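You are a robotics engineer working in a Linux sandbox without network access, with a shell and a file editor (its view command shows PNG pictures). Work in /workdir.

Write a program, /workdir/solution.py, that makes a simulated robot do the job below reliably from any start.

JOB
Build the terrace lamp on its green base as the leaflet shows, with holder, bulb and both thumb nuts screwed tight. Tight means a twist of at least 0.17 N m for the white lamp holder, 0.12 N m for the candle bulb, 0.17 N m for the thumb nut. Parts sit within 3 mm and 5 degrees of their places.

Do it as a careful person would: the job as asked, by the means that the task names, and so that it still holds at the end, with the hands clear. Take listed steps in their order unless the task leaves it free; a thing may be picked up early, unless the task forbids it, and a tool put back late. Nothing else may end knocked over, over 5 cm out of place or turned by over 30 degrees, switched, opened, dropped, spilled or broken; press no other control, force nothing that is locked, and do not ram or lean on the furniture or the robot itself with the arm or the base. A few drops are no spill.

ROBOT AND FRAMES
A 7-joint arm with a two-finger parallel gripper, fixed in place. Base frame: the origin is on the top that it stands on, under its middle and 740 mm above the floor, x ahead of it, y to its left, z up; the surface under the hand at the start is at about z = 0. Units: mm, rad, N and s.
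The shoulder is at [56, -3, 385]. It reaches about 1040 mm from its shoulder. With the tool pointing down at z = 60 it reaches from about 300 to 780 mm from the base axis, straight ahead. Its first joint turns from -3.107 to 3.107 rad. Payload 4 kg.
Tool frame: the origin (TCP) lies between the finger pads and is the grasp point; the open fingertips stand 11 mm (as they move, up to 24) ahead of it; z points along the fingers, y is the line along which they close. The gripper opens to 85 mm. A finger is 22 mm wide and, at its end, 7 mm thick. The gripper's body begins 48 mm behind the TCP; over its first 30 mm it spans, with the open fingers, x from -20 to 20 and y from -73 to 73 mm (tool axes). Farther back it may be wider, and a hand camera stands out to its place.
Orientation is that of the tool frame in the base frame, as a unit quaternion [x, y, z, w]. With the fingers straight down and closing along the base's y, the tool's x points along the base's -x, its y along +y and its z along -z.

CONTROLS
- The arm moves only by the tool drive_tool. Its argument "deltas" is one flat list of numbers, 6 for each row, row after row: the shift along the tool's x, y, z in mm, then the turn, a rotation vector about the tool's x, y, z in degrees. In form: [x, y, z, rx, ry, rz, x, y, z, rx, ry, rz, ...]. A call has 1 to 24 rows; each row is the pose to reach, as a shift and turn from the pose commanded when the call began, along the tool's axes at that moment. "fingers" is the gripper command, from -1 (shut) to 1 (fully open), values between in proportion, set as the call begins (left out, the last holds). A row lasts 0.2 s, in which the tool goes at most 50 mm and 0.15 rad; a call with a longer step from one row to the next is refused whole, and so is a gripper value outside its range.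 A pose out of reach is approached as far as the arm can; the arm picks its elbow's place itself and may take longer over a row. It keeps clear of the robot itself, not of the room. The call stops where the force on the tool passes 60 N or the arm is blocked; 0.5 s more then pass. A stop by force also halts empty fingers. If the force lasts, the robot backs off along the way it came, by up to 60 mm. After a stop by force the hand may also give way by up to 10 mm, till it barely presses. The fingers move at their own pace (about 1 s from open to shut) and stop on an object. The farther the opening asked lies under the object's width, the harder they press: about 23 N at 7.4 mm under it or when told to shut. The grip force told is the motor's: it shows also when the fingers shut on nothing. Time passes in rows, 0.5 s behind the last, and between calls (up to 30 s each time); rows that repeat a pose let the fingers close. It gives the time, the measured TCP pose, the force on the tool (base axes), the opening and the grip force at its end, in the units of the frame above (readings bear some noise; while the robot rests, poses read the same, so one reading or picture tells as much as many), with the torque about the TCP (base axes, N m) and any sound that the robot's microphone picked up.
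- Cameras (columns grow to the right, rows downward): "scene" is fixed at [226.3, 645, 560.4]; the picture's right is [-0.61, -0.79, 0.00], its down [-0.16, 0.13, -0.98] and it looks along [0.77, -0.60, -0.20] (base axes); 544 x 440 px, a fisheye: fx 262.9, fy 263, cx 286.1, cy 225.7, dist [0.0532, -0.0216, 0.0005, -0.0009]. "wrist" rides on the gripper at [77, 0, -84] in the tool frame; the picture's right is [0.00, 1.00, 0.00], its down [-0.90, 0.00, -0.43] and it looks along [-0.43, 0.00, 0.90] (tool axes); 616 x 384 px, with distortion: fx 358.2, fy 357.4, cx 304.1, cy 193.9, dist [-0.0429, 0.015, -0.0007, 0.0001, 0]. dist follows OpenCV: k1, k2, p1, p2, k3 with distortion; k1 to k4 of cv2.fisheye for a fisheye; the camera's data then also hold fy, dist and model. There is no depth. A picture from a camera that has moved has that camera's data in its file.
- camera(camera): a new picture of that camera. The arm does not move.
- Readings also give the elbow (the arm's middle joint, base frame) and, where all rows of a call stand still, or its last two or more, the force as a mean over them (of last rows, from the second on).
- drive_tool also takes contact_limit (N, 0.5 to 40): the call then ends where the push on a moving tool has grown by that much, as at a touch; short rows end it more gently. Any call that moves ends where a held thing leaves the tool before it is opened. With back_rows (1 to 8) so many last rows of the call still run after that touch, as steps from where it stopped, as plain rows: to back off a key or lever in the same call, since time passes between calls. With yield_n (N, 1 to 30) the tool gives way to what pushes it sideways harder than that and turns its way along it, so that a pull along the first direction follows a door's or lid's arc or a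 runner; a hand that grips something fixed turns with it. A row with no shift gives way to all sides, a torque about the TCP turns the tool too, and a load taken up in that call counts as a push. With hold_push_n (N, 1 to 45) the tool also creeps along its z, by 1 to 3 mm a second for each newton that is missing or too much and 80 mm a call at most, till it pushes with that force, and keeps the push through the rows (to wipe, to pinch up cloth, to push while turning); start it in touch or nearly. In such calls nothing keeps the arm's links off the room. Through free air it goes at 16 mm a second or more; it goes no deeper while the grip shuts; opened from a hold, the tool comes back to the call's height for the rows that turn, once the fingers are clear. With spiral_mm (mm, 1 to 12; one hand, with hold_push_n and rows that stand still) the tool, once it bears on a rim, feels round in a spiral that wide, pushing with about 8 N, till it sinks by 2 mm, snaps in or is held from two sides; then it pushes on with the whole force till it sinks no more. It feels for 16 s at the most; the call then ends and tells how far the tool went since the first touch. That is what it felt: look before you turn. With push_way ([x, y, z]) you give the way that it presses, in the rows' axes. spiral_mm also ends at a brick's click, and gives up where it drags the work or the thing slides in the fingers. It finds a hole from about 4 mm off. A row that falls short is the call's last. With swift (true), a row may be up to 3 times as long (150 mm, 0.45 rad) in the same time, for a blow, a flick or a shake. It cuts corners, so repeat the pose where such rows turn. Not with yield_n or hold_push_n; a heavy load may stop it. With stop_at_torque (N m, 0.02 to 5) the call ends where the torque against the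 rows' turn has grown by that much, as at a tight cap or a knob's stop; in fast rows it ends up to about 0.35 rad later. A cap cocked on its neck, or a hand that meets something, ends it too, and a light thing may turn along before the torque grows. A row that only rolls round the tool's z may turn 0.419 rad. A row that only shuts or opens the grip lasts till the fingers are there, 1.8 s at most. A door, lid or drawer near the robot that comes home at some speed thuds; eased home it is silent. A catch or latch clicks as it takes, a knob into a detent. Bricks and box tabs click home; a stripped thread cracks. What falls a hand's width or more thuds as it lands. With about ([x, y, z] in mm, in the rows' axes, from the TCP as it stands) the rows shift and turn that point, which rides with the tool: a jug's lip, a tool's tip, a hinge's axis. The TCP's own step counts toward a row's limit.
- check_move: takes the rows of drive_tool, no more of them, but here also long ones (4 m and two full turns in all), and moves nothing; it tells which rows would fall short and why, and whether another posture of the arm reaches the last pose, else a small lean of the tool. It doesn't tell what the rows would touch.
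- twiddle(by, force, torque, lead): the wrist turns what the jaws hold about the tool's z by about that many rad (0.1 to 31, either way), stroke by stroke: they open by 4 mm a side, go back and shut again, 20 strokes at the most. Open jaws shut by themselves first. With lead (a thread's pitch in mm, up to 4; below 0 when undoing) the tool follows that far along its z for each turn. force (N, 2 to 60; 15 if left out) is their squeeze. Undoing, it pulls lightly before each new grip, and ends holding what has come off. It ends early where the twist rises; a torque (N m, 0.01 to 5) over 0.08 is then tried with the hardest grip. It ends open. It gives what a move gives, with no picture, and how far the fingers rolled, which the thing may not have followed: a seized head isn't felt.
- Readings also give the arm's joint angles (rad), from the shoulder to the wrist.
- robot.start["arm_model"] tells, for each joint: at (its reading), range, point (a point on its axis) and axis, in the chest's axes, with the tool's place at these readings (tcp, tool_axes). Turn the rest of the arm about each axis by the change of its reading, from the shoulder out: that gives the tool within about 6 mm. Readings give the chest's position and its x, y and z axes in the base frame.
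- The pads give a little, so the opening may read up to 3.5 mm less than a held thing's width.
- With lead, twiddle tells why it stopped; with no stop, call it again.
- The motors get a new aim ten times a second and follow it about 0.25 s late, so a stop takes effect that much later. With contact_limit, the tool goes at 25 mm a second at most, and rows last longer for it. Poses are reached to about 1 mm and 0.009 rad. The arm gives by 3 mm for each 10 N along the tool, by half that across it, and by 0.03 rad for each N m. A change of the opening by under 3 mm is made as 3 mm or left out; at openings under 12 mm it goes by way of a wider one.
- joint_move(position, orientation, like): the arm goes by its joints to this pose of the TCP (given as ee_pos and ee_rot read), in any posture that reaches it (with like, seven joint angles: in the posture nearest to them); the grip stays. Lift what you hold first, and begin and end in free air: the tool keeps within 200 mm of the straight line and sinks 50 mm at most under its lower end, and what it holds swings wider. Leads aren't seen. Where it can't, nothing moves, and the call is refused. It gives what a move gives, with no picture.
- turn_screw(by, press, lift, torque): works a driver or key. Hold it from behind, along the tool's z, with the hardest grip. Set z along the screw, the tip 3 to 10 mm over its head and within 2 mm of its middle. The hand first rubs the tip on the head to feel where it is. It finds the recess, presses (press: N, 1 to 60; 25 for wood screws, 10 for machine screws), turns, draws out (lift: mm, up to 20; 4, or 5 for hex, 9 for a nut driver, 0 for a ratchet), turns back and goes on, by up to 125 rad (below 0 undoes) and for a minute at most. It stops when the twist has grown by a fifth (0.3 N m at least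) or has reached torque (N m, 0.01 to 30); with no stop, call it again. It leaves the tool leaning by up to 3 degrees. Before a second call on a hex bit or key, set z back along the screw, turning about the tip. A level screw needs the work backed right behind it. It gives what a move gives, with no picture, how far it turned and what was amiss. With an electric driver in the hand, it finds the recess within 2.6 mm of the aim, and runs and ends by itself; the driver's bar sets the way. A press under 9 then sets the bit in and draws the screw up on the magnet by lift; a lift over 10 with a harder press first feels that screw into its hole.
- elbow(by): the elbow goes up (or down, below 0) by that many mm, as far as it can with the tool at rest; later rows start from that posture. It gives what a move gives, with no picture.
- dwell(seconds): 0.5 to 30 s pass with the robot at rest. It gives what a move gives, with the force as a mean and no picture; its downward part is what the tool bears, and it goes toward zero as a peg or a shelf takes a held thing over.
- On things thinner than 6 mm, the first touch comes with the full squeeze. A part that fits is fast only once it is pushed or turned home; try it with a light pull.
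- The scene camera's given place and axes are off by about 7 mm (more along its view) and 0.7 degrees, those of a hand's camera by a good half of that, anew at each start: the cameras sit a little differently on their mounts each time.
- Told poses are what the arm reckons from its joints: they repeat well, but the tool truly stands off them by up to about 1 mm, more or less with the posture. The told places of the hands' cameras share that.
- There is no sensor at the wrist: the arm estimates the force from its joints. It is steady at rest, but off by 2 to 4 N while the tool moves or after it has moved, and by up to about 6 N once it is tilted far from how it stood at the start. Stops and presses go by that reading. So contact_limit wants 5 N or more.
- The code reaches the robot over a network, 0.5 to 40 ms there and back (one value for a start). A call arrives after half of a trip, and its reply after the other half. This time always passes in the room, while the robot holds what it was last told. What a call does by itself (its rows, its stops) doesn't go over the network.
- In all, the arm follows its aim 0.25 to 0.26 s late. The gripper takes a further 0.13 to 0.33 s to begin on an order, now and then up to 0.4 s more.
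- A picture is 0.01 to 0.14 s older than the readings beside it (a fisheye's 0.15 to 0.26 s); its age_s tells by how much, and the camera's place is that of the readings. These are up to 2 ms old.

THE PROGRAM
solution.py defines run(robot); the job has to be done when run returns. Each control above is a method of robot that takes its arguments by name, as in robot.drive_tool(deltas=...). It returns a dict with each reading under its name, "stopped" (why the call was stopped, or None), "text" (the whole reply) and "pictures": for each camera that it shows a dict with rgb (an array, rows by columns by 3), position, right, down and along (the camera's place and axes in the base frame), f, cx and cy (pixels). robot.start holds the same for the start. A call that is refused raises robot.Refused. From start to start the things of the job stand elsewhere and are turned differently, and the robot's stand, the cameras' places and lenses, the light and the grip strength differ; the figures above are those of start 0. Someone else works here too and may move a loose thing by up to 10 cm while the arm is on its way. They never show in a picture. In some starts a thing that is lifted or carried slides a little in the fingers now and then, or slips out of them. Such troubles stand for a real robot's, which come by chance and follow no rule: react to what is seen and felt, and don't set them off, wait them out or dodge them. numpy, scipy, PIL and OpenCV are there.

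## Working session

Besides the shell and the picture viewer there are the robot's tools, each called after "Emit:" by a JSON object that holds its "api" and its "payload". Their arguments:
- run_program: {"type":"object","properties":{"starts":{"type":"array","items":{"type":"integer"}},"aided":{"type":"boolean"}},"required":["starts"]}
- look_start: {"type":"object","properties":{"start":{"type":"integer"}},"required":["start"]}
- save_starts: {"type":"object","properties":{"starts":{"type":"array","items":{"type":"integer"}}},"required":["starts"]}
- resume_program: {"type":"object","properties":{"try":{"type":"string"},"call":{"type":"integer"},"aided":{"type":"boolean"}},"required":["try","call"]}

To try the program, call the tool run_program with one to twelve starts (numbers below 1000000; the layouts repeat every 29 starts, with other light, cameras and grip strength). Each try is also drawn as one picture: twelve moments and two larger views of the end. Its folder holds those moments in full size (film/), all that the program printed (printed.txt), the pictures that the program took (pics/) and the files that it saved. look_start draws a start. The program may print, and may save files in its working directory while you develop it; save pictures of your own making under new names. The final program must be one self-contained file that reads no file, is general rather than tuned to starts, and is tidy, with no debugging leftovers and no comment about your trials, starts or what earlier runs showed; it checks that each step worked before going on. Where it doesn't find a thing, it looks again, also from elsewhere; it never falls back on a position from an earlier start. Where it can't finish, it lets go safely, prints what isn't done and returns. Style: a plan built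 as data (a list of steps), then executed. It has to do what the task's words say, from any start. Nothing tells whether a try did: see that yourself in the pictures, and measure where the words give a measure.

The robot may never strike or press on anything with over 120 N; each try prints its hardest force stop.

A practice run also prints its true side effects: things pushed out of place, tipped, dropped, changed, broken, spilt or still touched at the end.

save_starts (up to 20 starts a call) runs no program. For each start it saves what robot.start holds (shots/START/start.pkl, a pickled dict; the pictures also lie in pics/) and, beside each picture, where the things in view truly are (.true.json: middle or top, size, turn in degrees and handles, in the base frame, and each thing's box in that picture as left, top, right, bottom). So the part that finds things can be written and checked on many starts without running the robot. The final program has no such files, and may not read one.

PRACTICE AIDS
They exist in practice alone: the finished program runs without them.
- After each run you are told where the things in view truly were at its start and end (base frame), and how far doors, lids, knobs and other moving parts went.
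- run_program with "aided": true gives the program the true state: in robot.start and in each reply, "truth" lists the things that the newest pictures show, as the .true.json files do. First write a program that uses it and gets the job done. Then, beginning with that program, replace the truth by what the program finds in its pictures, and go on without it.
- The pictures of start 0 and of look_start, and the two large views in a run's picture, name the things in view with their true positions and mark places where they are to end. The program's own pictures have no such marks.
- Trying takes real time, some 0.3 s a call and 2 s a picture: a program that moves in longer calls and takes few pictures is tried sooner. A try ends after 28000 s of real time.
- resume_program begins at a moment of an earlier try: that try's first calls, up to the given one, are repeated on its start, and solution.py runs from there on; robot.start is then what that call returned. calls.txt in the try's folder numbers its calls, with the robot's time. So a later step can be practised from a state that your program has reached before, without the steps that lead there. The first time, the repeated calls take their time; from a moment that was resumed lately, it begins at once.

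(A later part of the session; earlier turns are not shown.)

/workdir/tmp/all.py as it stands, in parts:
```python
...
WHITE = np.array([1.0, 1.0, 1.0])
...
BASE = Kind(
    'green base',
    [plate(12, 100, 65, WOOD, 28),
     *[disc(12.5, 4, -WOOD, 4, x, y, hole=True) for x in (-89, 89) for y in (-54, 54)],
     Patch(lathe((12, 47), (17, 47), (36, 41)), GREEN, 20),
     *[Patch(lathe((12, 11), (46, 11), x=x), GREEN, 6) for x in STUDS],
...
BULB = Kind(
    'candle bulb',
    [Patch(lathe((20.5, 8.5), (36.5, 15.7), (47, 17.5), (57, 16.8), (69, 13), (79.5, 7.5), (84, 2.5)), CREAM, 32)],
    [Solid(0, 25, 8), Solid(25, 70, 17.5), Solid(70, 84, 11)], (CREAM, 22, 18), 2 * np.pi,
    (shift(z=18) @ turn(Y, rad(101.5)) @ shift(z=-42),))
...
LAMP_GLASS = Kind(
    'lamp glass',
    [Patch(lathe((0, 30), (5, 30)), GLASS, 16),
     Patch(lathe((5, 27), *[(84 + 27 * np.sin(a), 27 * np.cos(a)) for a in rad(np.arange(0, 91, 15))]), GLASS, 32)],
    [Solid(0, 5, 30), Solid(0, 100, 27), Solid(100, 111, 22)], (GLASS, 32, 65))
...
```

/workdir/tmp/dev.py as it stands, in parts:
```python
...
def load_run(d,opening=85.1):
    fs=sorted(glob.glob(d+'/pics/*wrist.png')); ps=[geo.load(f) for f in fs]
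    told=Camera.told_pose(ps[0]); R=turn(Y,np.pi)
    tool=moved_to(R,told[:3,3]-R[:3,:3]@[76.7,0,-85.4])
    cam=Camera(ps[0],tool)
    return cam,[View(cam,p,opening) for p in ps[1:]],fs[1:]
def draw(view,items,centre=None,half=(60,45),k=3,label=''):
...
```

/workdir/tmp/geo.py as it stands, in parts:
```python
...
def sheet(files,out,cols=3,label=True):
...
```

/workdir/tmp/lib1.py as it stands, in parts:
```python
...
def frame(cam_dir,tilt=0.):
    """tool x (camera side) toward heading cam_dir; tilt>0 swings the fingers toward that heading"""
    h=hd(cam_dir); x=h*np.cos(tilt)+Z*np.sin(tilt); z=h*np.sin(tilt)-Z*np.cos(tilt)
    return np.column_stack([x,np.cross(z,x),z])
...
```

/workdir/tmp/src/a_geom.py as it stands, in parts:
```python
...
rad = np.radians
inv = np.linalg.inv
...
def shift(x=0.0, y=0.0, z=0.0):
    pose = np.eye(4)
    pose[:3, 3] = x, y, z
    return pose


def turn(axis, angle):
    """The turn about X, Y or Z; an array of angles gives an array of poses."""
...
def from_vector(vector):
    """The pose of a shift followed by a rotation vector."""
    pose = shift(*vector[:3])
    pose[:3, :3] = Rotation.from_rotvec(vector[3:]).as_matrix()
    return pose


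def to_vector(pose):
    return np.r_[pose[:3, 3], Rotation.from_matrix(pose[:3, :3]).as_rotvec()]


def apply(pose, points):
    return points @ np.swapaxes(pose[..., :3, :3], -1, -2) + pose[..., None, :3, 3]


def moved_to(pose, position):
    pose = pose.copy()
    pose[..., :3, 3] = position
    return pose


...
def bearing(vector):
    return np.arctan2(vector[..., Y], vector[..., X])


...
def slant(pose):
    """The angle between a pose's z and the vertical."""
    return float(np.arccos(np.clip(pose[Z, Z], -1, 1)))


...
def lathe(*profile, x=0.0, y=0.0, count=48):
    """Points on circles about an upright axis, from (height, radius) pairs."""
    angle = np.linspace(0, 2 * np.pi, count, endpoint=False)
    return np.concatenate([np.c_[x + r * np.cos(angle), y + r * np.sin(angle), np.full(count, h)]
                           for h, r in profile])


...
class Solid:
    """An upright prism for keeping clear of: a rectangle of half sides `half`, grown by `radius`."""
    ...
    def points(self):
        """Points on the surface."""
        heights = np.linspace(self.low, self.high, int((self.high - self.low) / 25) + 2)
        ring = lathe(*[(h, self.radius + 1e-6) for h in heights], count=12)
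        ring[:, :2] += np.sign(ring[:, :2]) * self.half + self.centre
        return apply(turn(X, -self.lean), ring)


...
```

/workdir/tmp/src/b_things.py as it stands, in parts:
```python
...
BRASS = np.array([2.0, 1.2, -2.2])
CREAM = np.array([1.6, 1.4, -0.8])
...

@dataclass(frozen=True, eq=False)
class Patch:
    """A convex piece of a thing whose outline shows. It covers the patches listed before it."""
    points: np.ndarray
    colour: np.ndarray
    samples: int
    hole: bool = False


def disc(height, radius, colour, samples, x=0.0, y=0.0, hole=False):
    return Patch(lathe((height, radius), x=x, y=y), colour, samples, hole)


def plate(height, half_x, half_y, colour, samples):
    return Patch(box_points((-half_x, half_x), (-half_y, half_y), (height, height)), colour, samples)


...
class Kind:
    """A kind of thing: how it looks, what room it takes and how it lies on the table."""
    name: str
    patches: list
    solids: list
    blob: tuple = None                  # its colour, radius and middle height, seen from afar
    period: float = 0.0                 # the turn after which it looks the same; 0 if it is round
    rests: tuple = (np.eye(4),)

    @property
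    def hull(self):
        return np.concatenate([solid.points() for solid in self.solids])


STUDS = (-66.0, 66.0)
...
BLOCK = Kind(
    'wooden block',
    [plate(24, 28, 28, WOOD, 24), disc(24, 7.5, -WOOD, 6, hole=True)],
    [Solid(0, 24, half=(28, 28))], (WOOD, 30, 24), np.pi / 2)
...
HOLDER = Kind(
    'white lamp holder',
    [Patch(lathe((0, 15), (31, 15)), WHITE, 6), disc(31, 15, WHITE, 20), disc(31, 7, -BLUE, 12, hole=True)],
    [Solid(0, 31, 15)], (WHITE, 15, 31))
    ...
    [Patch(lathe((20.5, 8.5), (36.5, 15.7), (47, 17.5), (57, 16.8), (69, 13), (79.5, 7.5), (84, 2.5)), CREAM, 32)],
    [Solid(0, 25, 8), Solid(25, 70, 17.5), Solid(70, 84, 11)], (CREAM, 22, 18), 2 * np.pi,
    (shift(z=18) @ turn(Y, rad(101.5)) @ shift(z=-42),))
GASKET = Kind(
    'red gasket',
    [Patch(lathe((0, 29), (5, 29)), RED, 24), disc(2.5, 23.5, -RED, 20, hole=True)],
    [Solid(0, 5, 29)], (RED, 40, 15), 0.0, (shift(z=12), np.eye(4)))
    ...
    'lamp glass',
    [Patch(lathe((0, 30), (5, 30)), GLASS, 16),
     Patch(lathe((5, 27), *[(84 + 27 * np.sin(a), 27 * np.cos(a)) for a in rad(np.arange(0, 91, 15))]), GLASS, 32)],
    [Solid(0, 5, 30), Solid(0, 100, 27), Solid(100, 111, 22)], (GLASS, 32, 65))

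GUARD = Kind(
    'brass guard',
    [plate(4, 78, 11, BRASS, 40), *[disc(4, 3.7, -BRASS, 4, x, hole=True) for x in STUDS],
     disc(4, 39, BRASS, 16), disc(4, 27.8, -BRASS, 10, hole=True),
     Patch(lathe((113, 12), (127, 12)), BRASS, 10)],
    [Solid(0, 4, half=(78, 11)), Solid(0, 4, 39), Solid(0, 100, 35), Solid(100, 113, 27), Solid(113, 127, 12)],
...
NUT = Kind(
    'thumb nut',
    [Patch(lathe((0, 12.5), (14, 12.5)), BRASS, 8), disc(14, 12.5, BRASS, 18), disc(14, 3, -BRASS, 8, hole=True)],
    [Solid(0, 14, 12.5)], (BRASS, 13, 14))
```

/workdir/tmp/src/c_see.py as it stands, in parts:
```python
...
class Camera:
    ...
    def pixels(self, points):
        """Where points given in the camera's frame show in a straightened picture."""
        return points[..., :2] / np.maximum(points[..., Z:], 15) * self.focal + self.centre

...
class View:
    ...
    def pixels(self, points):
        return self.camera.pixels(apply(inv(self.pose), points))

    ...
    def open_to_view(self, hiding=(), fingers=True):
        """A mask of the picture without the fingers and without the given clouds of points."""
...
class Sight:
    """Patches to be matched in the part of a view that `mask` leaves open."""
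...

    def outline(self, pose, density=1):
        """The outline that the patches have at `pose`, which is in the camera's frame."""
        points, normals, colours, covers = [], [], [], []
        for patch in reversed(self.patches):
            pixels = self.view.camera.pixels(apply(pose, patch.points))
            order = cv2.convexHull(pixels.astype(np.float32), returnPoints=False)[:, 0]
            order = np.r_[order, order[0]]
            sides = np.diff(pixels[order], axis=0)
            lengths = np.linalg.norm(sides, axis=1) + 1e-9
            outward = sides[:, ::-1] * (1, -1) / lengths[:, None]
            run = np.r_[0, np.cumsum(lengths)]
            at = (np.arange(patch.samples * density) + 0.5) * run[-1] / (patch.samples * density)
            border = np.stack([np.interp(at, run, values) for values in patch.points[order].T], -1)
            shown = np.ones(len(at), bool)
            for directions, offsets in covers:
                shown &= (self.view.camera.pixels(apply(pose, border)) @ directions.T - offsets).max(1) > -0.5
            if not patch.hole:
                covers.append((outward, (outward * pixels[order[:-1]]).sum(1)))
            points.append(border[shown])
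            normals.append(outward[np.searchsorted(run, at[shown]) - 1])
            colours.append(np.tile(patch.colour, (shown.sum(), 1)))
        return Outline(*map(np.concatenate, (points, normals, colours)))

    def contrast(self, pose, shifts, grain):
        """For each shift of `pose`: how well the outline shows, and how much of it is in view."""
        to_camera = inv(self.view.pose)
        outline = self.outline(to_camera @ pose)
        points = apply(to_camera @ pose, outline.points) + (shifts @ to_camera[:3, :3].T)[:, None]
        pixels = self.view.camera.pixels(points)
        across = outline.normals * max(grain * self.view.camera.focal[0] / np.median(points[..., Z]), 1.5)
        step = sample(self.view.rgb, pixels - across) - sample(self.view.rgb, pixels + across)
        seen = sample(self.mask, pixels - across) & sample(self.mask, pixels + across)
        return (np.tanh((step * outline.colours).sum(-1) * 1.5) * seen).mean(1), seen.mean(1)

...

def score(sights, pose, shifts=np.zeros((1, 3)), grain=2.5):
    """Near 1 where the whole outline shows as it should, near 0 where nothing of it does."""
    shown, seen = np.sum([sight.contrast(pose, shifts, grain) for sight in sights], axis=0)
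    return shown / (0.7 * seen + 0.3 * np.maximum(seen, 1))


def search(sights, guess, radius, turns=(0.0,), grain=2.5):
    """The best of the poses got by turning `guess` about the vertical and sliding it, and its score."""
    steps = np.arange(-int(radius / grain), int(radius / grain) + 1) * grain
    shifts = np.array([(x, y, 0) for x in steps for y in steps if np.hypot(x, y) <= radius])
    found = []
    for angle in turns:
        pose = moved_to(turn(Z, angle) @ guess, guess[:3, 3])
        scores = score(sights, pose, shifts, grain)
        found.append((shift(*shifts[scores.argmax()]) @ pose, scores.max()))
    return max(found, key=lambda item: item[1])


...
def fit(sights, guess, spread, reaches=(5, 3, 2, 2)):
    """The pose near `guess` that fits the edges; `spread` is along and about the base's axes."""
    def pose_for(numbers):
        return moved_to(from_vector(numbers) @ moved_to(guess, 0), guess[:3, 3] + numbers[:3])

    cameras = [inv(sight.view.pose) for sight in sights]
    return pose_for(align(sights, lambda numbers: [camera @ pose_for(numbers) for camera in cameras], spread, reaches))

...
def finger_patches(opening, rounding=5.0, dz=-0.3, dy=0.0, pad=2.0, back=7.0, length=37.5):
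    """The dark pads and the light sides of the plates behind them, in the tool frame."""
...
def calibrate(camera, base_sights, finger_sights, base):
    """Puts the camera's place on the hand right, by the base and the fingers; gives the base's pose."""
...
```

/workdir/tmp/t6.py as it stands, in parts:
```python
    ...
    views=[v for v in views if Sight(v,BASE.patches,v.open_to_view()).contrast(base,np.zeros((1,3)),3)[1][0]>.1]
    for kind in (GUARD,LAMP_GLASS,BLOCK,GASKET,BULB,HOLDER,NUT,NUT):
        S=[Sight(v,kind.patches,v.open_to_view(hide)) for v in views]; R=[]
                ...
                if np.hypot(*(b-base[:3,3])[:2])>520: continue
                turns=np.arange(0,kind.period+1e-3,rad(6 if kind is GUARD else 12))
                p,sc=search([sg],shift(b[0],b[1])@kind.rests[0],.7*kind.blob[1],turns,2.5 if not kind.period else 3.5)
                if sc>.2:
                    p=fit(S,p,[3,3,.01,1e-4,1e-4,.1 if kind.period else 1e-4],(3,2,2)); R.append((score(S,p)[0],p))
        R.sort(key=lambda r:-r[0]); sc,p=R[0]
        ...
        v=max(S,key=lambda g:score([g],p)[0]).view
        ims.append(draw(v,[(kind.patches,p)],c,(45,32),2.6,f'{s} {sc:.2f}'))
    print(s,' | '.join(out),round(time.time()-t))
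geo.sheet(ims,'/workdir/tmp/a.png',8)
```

View /workdir/tmp/a.png

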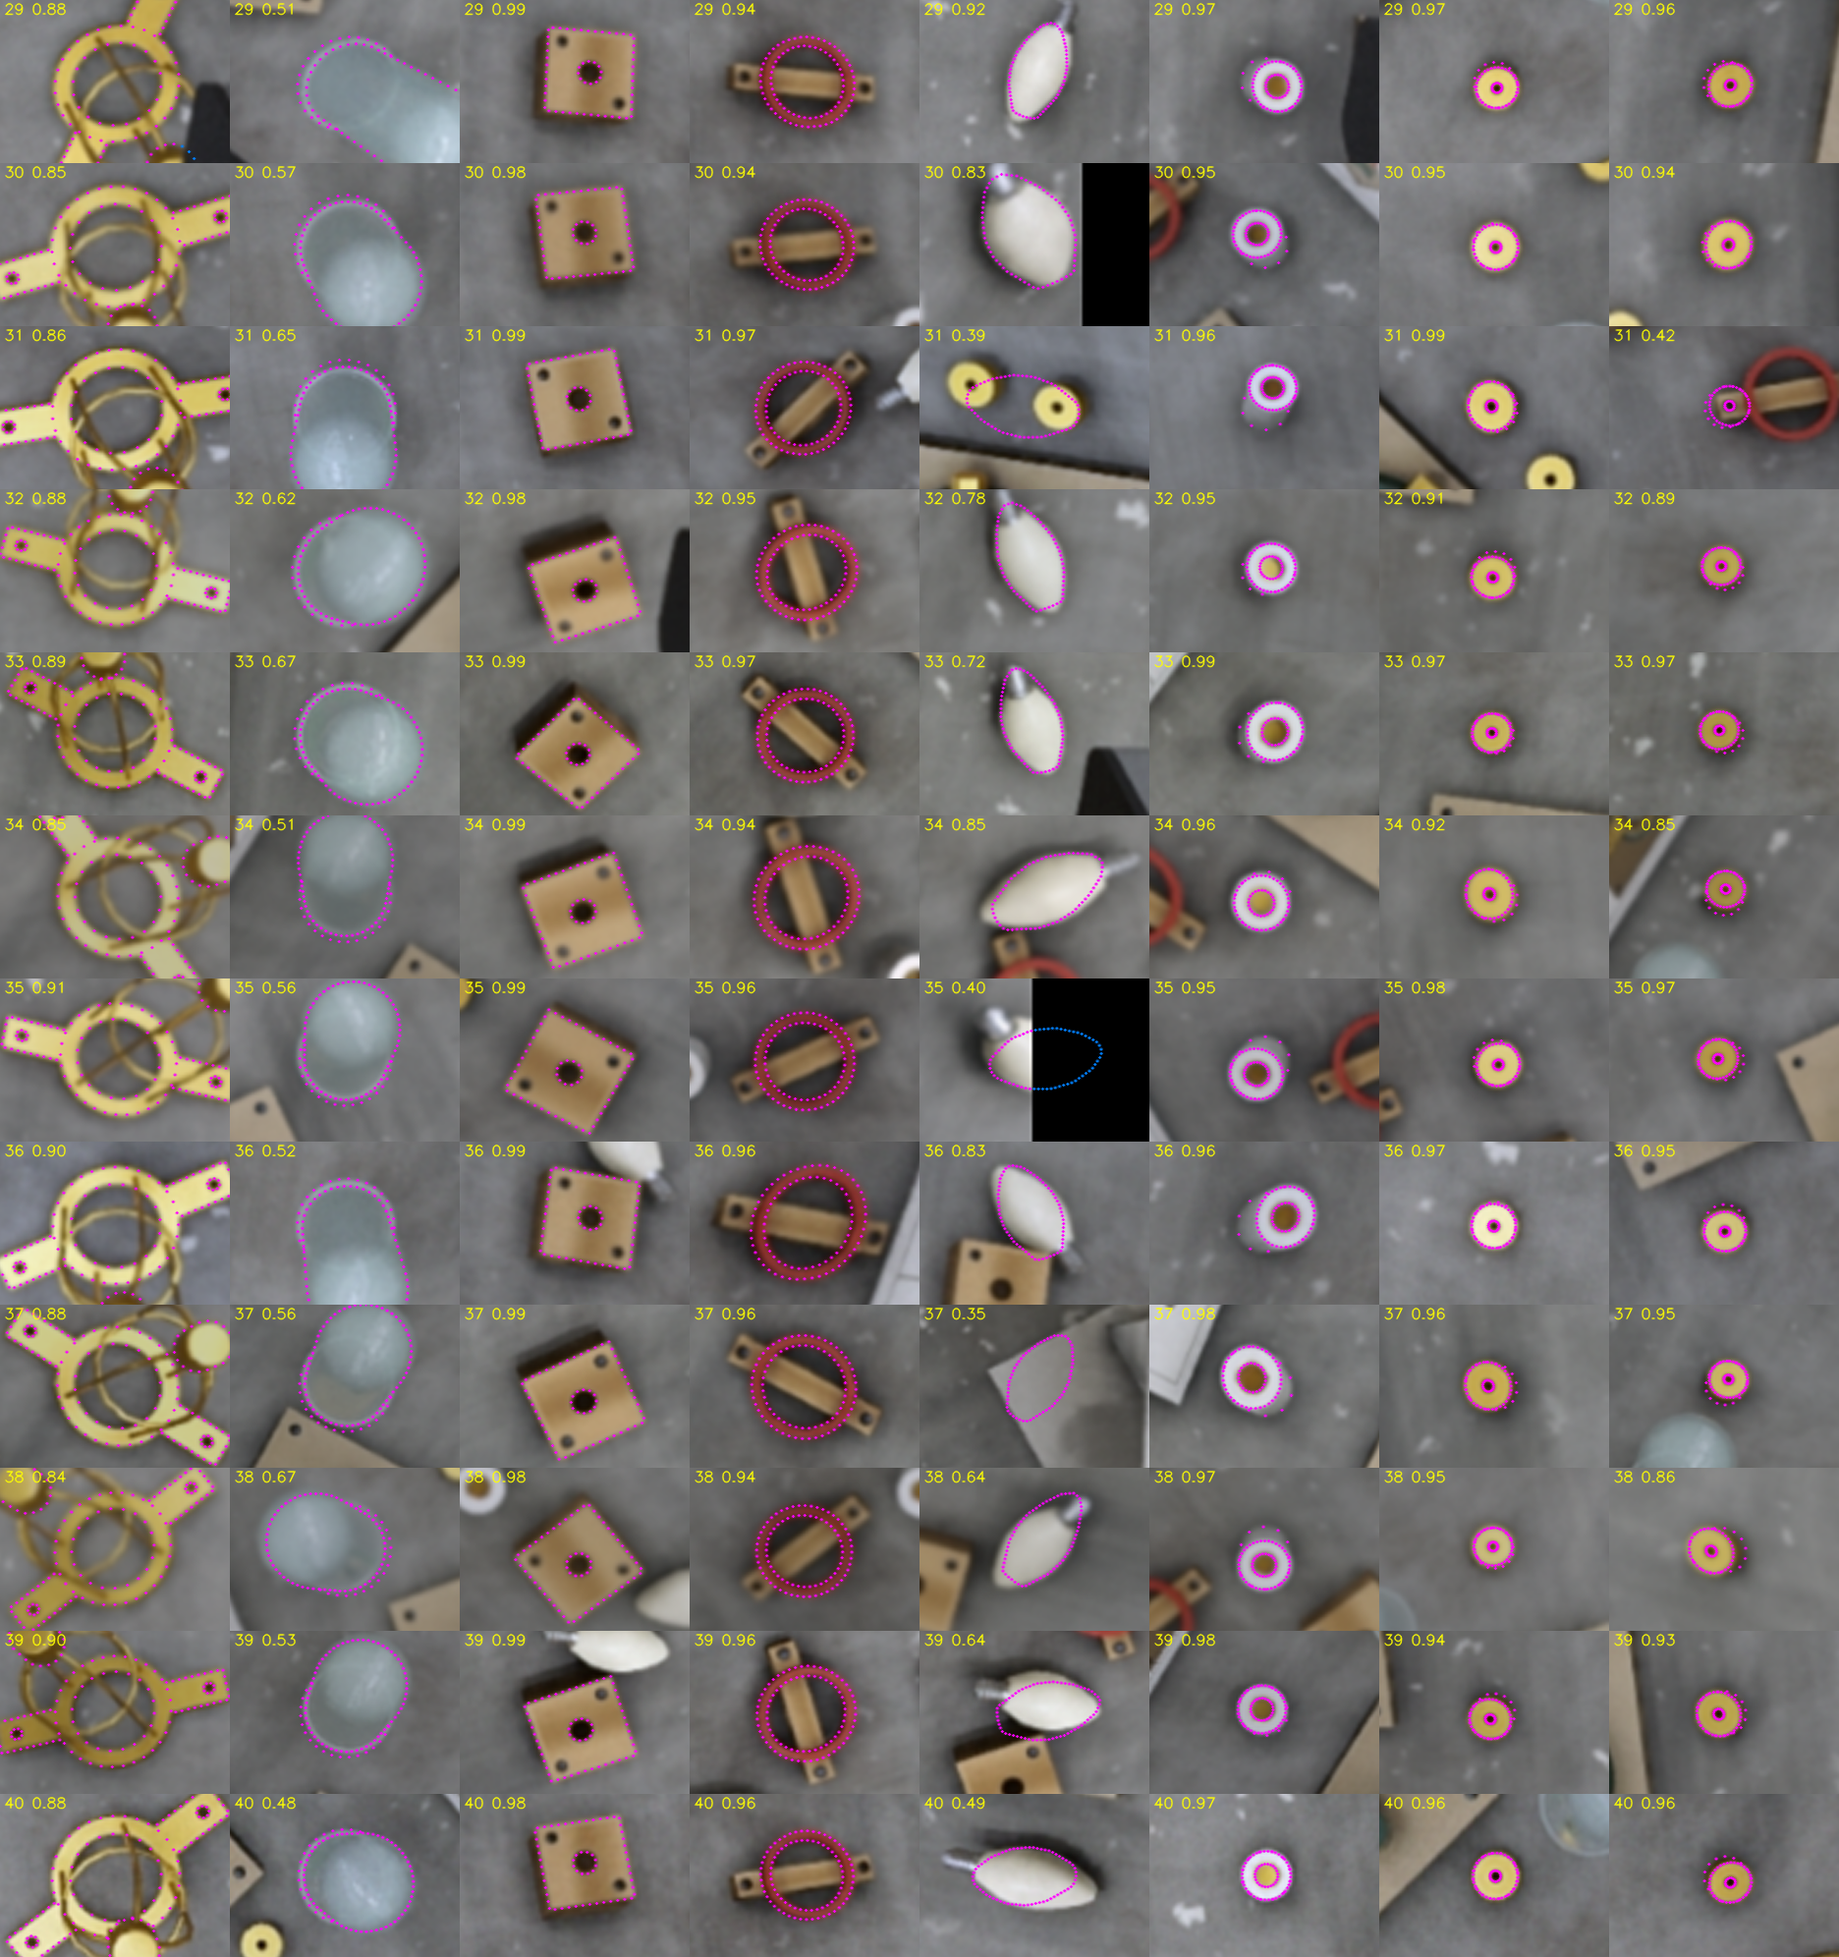

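```bash
cd /workdir/tmp; python - <<'E'
s=open('src/c_see.py').read()
s=s.replace('''    found = []
    for angle in turns:
        pose = moved_to(turn(Z, angle) @ guess, guess[:3, 3])
''','''    pivot, found = middle_of(sights[0].patches, guess), []
    for angle in turns:
        pose = pivot @ turn(Z, angle) @ inv(pivot) @ guess
''')
s=s.replace('''    def pose_for(numbers):
        return moved_to(from_vector(numbers) @ moved_to(guess, 0), guess[:3, 3] + numbers[:3])

    cameras = [inv(sight.view.pose) for sight in sights]
''','''    def pose_for(numbers):
        return pivot @ from_vector(numbers) @ inv(pivot) @ guess

    pivot, cameras = middle_of(sights[0].patches, guess), [inv(sight.view.pose) for sight in sights]
''')
s=s.replace('''def score(''','''def middle_of(patches, pose):
    """The shift to the middle of the patches."""
    return shift(*apply(pose, np.concatenate([patch.points for patch in patches])).mean(0))


def score(''')
open('src/c_see.py','w').write(s)
E
cat > t7.py <<'E'
from dev import *
cam,views,fs=load_run('/workdir/runs/006_start0')
base=shift(509.8,-220.1,0)
S=[Sight(v,BASE.patches,v.open_to_view()) for v in views]
S=[s for s in S if s.contrast(base,np.zeros((1,3)),3)[1][0]>.7]
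F=[Sight(v,finger_patches(85.1),v.open_to_view(fingers=False)) for v in views[::5]]
base=calibrate(cam,S,F,base); print(base[:3,3],to_vector(inv(cam.told_mount)@cam.mount)*[1,1,1,57.3,57.3,57.3])
V={int(f[-13:-10]):v for f,v in zip(fs,views)}
ims=[]
g=shift(364,-319); 
for i in (15,48,50): ims.append(draw(V[i],[(LAMP_GLASS.patches,g)],[364,-319,50],(75,85),4))
b=shift(684,-44)@turn(Z,rad(-129-90))@BULB.rests[0]
S=[Sight(V[i],BULB.patches,V[i].open_to_view()) for i in (32,34,39)]
b,sc=search(S,b,15,np.arange(0,6.28,.1)); b=fit(S,b,[3,3,3,.1,.1,.1]); print(sc,score(S,b),apply(b,np.array([[0,0,42.]])),np.degrees(slant(b)))
for i in (32,34,39): ims.append(draw(V[i],[(BULB.patches+[Patch(lathe((0,3),(3,6.5),(20.5,6.8)),WHITE,10)],b)],[684,-44,18],(75,85),4))
geo.sheet(ims,'a.png',3)
v=V[50]
for h in (0,20,50,80,100): 
    c=v.pixels(np.array([[364,-319,h]]))[0].astype(int); print(h,v.rgb[c[1]-1:c[1]+2,c[0]+20:c[0]+52:2].mean(0).T.round(2))
E
python t7.py
```

```text
[ 509.54 -219.91    0.29] [ 2.08 -1.42  4.92 -0.54  0.07  0.04]
0.9629427629378434 [0.97] [[683.88 -44.17  19.04]] 103.01914542855698
0 [[1.08 1.05 1.05 1.07 1.1  1.15 1.09 1.19 1.32 1.13 1.02 1.03 1.05 1.04 1.06 1.05]
 [1.19 1.16 1.16 1.19 1.2  1.24 1.15 1.26 1.43 1.18 1.05 1.05 1.06 1.04 1.06 1.06]
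 [1.29 1.24 1.24 1.25 1.27 1.31 1.21 1.34 1.53 1.25 1.07 1.06 1.08 1.07 1.08 1.09]]
20 [[1.05 1.06 1.06 1.06 1.09 1.13 1.11 1.22 1.2  0.98 1.01 1.02 1.03 1.04 1.05 1.05]
 [1.18 1.18 1.18 1.19 1.21 1.24 1.2  1.33 1.3  1.   1.03 1.03 1.04 1.05 1.07 1.07]
 [1.25 1.25 1.26 1.24 1.27 1.32 1.27 1.42 1.38 1.03 1.05 1.06 1.07 1.08 1.09 1.1 ]]
50 [[1.25 1.22 1.22 1.19 1.17 1.17 1.17 1.17 1.17 1.16 1.03 0.93 0.91 0.91 0.93 0.96]
 [1.43 1.39 1.38 1.33 1.31 1.29 1.29 1.27 1.24 1.22 1.06 0.94 0.94 0.93 0.94 0.98]
 [1.53 1.49 1.48 1.42 1.38 1.36 1.34 1.33 1.29 1.29 1.12 0.98 0.98 0.95 0.97 1.02]]
80 [[1.46 1.44 1.41 1.43 1.37 1.36 1.35 1.32 1.27 1.21 1.14 1.17 1.13 1.04 1.02 1.04]
 [1.66 1.64 1.61 1.63 1.57 1.56 1.53 1.49 1.45 1.38 1.26 1.26 1.18 1.06 1.05 1.04]
 [1.77 1.75 1.75 1.73 1.68 1.66 1.63 1.6  1.55 1.47 1.35 1.34 1.24 1.11 1.09 1.09]]
100 [[1.59 1.57 1.53 1.52 1.49 1.47 1.48 1.34 1.24 1.21 1.19 1.11 1.   1.01 1.03 1.06]
 [1.77 1.76 1.72 1.7  1.68 1.66 1.67 1.52 1.4  1.33 1.29 1.16 1.02 1.03 1.05 1.08]
 [1.94 1.93 1.88 1.88 1.82 1.81 1.82 1.64 1.49 1.42 1.38 1.23 1.07 1.06 1.07 1.1 ]]
```

View /workdir/tmp/a.png

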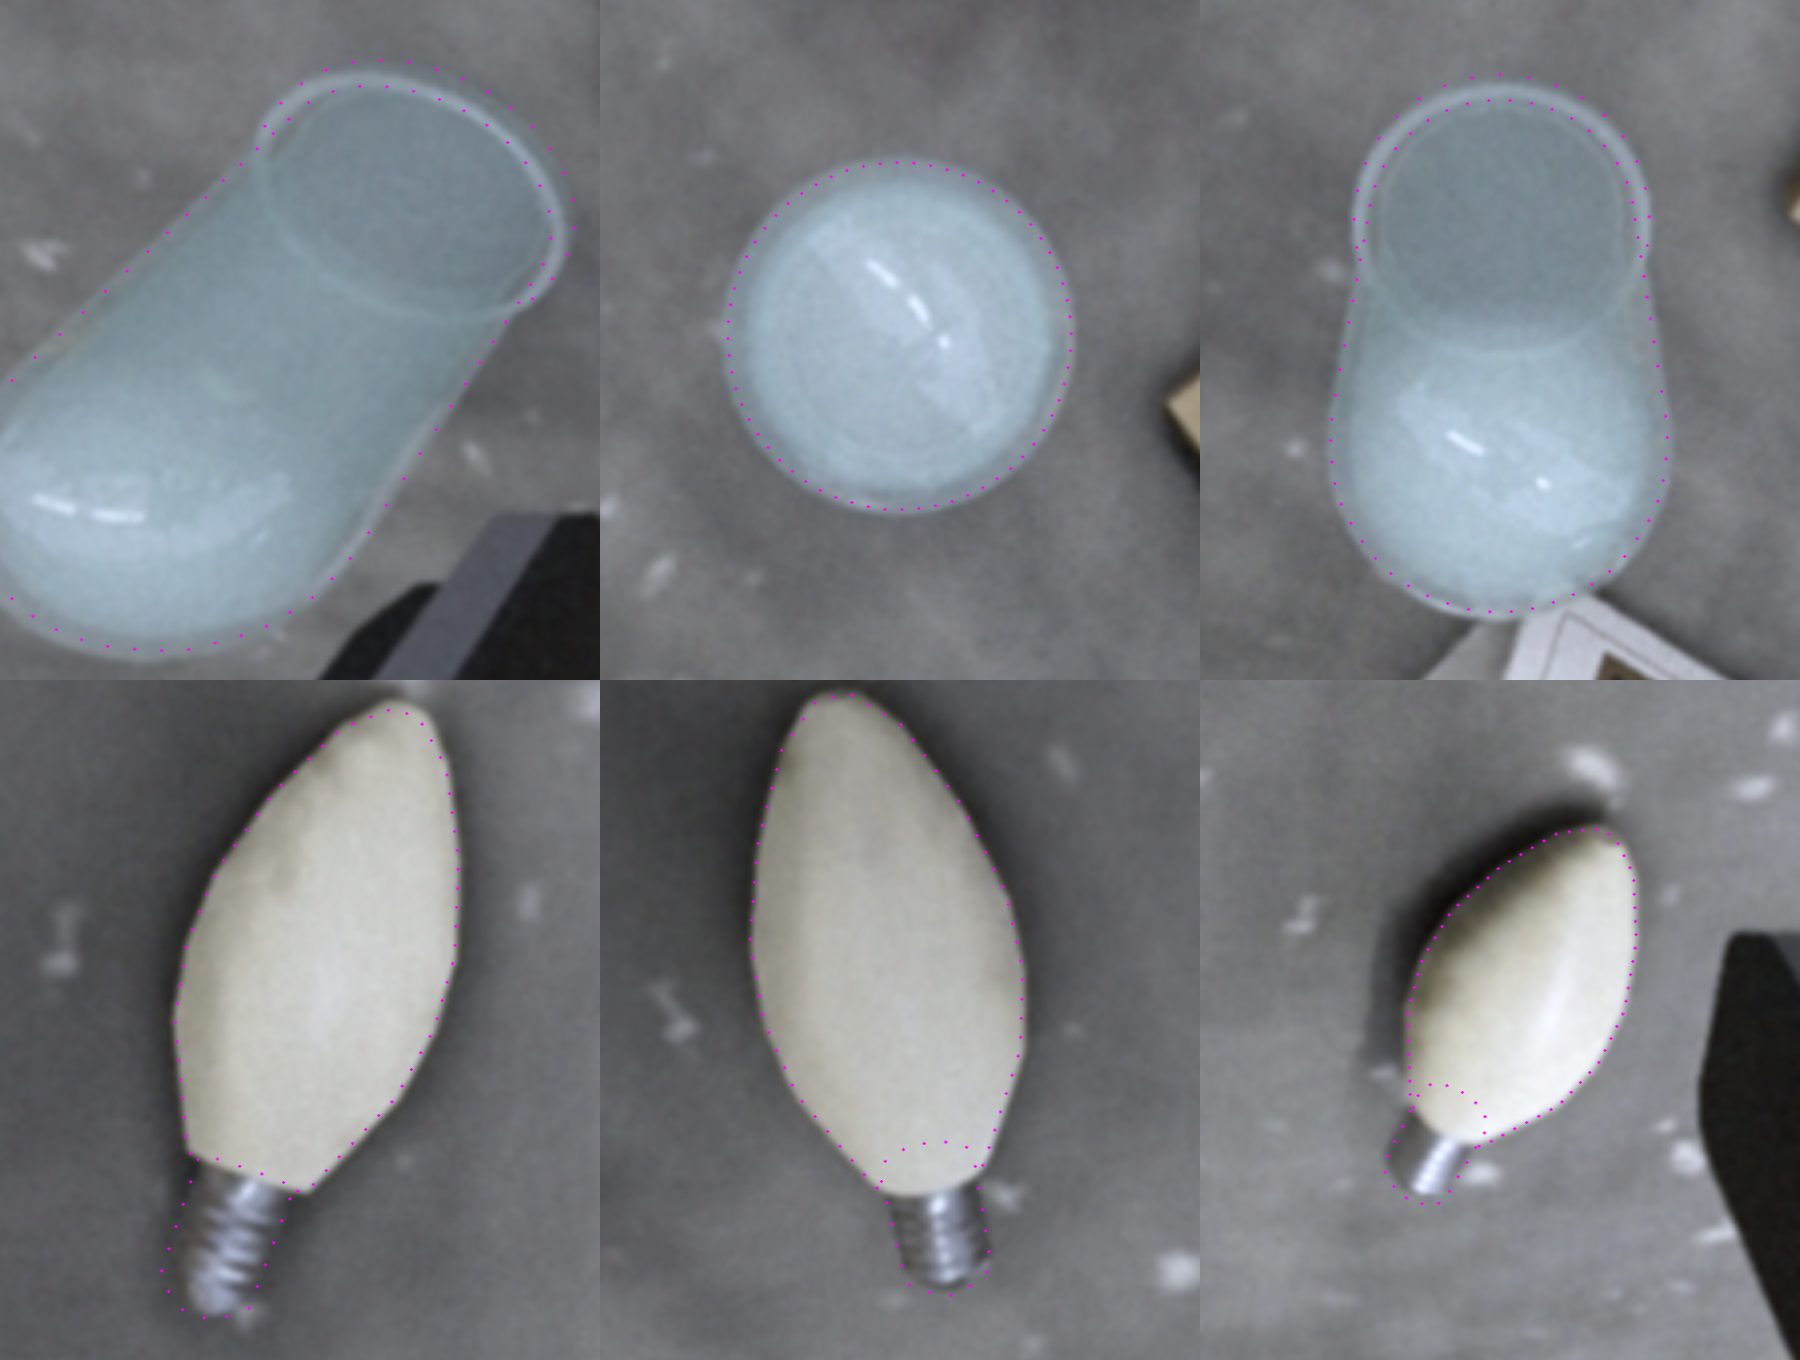

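```bash
cd /workdir/tmp; python - <<'E'
s=open('src/b_things.py').read()
s=s.replace('''    samples: int
    hole: bool = False


def disc(height, radius, colour, samples, x=0.0, y=0.0, hole=False):
    return Patch(lathe((height, radius), x=x, y=y), colour, samples, hole)
''','''    samples: int
    hole: bool = False      # it covers nothing
    merges: bool = False    # no border shows between it and the patch before


def disc(height, radius, colour, samples, x=0.0, y=0.0, **flags):
    return Patch(lathe((height, radius), x=x, y=y), colour, samples, **flags)
''')
a=s.index("    [Patch(lathe((0, 30), (5, 30)), GLASS"); b=s.index("    [Solid(0, 5, 30)")
s=s[:a]+'''    [disc(5, 30, GLASS, 24),
     Patch(lathe((5, 27), *[(88 + 23 * np.sin(a), 27 * np.cos(a)) for a in rad(np.arange(0, 91, 15))]),
           GLASS, 32, merges=True)],
'''+s[b:]
s=s.replace("disc(4, 39, BRASS, 16), disc(4, 27.8, -BRASS, 10, hole=True),","disc(4, 27.8, -BRASS, 10, hole=True),")
s=s.replace("[plate(4, 78, 11, BRASS, 40), *[disc(4, 3.7, -BRASS, 4, x, hole=True) for x in STUDS],","[plate(4, 78, 11, BRASS, 40), disc(4, 39, BRASS, 20, merges=True),\n     *[disc(4, 3.7, -BRASS, 4, x, hole=True) for x in STUDS],")
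s=s.replace("(CREAM, 22, 18), 2 * np.pi,","(CREAM, 22, 18), 0.0,")
s=s.replace("# the turn after which it looks the same; 0 if it is round","# the turn about its axis after which it is the same; 0 if round")
open('src/b_things.py','w').write(s)
s=open('src/c_see.py').read()
a=s.index("    def outline(self"); b=s.index("    def contrast(")
s=s[:a]+'''    def outline(self, pose, density=1):
        """The outline that the patches have at `pose`, which is in the camera's frame."""
        borders = [Border(patch, lambda points: self.view.camera.pixels(apply(pose, points)), density)
                   for patch in self.patches]
        pieces = []
        for i, (patch, border) in enumerate(zip(self.patches, borders)):
            covers = [borders[i - 1]] if patch.merges else []
            covers += [borders[j] for j in range(i + 1, len(borders)) if not self.patches[j].hole]
            shown = np.ones(len(border.points), bool)
            for cover in covers:
                shown &= ~cover.holds(border.pixels)
            pieces.append((border.points[shown], border.normals[shown], np.tile(patch.colour, (shown.sum(), 1))))
        return Outline(*map(np.concatenate, zip(*pieces)))

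'''+s[b:]
s=s.replace('''@dataclass
class Outline:''','''class Border:
    """The polygon that a patch makes in a picture, with samples spread along it."""

    def __init__(self, patch, project, density):
        corners = project(patch.points)
        order = cv2.convexHull(corners.astype(np.float32), returnPoints=False)[:, 0]
        order = np.r_[order, order[0]]
        sides = np.diff(corners[order], axis=0)
        lengths = np.linalg.norm(sides, axis=1) + 1e-9
        self.outward = sides[:, ::-1] * (1, -1) / lengths[:, None]
        self.offsets = (self.outward * corners[order[:-1]]).sum(1)
        run, count = np.r_[0, np.cumsum(lengths)], patch.samples * density
        at = (np.arange(count) + 0.5) * run[-1] / count
        self.points = np.stack([np.interp(at, run, values) for values in patch.points[order].T], -1)
        self.pixels = project(self.points)
        self.normals = self.outward[np.searchsorted(run, at) - 1]

    def holds(self, pixels):
        return (pixels @ self.outward.T - self.offsets).max(1) < -0.5


@dataclass
class Outline:''')
open('src/c_see.py','w').write(s)
s=open('t6.py').read()
s=s.replace("turns=np.arange(0,kind.period+1e-3,rad(6 if kind is GUARD else 12))","per=6.28 if kind is BULB else kind.period; turns=np.arange(0,per+1e-3,rad(6 if kind is GUARD else 12))").replace("if not kind.period","if not per").replace(".1 if kind.period",".1 if per").replace("(GUARD,LAMP_GLASS,BLOCK,GASKET,BULB,HOLDER,NUT,NUT)","(GUARD,BLOCK,GASKET,HOLDER,NUT,NUT,BULB,LAMP_GLASS)")
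s=s.replace("        ims.append(","        if kind is BULB:\n            pv=middle_of(kind.patches,p); q=pv@turn(Z,np.pi)@inv(pv)@p; q=fit(S,search(S,q,10,[-.2,-.1,0,.1,.2])[0],[3,3,.01,1e-4,1e-4,.1],(3,2,2)); out[-1]+=f' rev {score(S,q)[0]:.2f} dyaw {(np.degrees(bearing(p[:3,2]))-T[0][\"yaw\"])%360:.0f}'\n        if kind in (BULB,LAMP_GLASS): ims.append(").replace("c,(45,32),2.6","c,(50,45),3").replace("a.png',8","a.png',6")
open('t6.py','w').write(s)
E
python t6.py
```

```text
29 gua 0.90/0.13 e2 | blo 0.99/0.27 e-1 | gas 0.94/0.00 e4 | hol 0.97/0.41 e2 | nut 0.97/0.96 e2 | nut 0.96/0.51 e2 | bul 0.92/0.36 e13 rev 0.98 dyaw 113 | gla 0.92/0.36 e3 6
30 gua 0.88/0.15 e1 | blo 0.98/0.42 e-1 | gas 0.94/0.00 e1 | hol 0.95/0.39 e1 | nut 0.94/0.94 e1 | nut 0.94/0.33 e0 | bul 0.84/0.37 e15 rev 0.95 dyaw 112 | gla 0.89/0.33 e1 6
31 gua 0.90/0.11 e1 | blo 0.99/0.38 e-1 | gas 0.97/0.00 e1 | hol 0.96/0.36 e0 | nut 0.98/0.98 e0 | nut 0.98/0.42 e0 | bul 0.90/0.27 e12 rev 0.93 dyaw 136 | gla 0.95/0.20 e0 3
32 gua 0.90/0.17 e4 | blo 0.98/0.37 e-1 | gas 0.95/0.13 e2 | hol 0.95/0.37 e2 | nut 0.91/0.89 e2 | nut 0.89/0.41 e3 | bul 0.80/0.40 e13 rev 0.93 dyaw 241 | gla 0.92/0.14 e3 5
33 gua 0.91/0.08 e3 | blo 0.99/0.26 e-1 | gas 0.97/0.00 e1 | hol 0.39/0.22 e423 | nut 0.97/0.97 e100 | nut 0.97/0.63 e2 | bul 0.37/0.16 e435 rev 0.42 dyaw 154 | gla 0.92/0.15 e1 3
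34 gua 0.87/0.12 e2 | blo 0.99/0.35 e-1 | gas 0.94/0.00 e2 | hol 0.96/0.43 e2 | nut 0.92/0.85 e2 | nut 0.85/0.40 e2 | bul 0.84/0.39 e13 rev 0.94 dyaw 120 | gla 0.81/0.36 e2 5
35 gua 0.95/0.20 e3 | blo 0.99/0.43 e-1 | gas 0.96/0.00 e1 | hol 0.95/0.42 e2 | nut 0.98/0.97 e2 | nut 0.97/0.39 e2 | bul 0.94/0.90 e2 rev 0.91 dyaw 360 | gla 0.83/0.38 e1 6
36 gua 0.94/0.16 e1 | blo 0.99/0.36 e-1 | gas 0.96/0.00 e2 | hol 0.96/0.43 e2 | nut 0.97/0.95 e1 | nut 0.95/0.55 e1 | bul 0.95/0.80 e2 rev 0.84 dyaw 323 | gla 0.89/0.36 e1 5
37 gua 0.91/0.11 e3 | blo 0.99/0.39 e-1 | gas 0.96/0.00 e1 | hol 0.98/0.43 e2 | nut 0.96/0.95 e2 | nut 0.95/0.41 e3 | bul 0.92/0.80 e2 rev 0.81 dyaw 321 | gla 0.88/0.22 e2 5
38 gua 0.87/0.11 e2 | blo 0.98/0.49 e-1 | gas 0.94/0.00 e1 | hol 0.97/0.37 e1 | nut 0.95/0.86 e2 | nut 0.86/0.48 e2 | bul 0.91/0.16 e14 rev 0.93 dyaw 96 | gla 0.83/0.17 e1 3
39 gua 0.93/0.14 e1 | blo 0.99/0.42 e-1 | gas 0.96/0.00 e1 | hol 0.98/0.37 e1 | nut 0.94/0.93 e1 | nut 0.93/0.42 e1 | bul 0.95/0.13 e2 rev 0.92 dyaw 321 | gla 0.88/0.05 e1 5
40 gua 0.90/0.26 e1 | blo 0.98/0.27 e-1 | gas 0.96/0.00 e1 | hol 0.97/0.35 e1 | nut 0.96/0.96 e0 | nut 0.96/0.27 e1 | bul 0.81/0.39 e15 rev 0.98 dyaw 145 | gla 0.89/0.30 e1 6
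```

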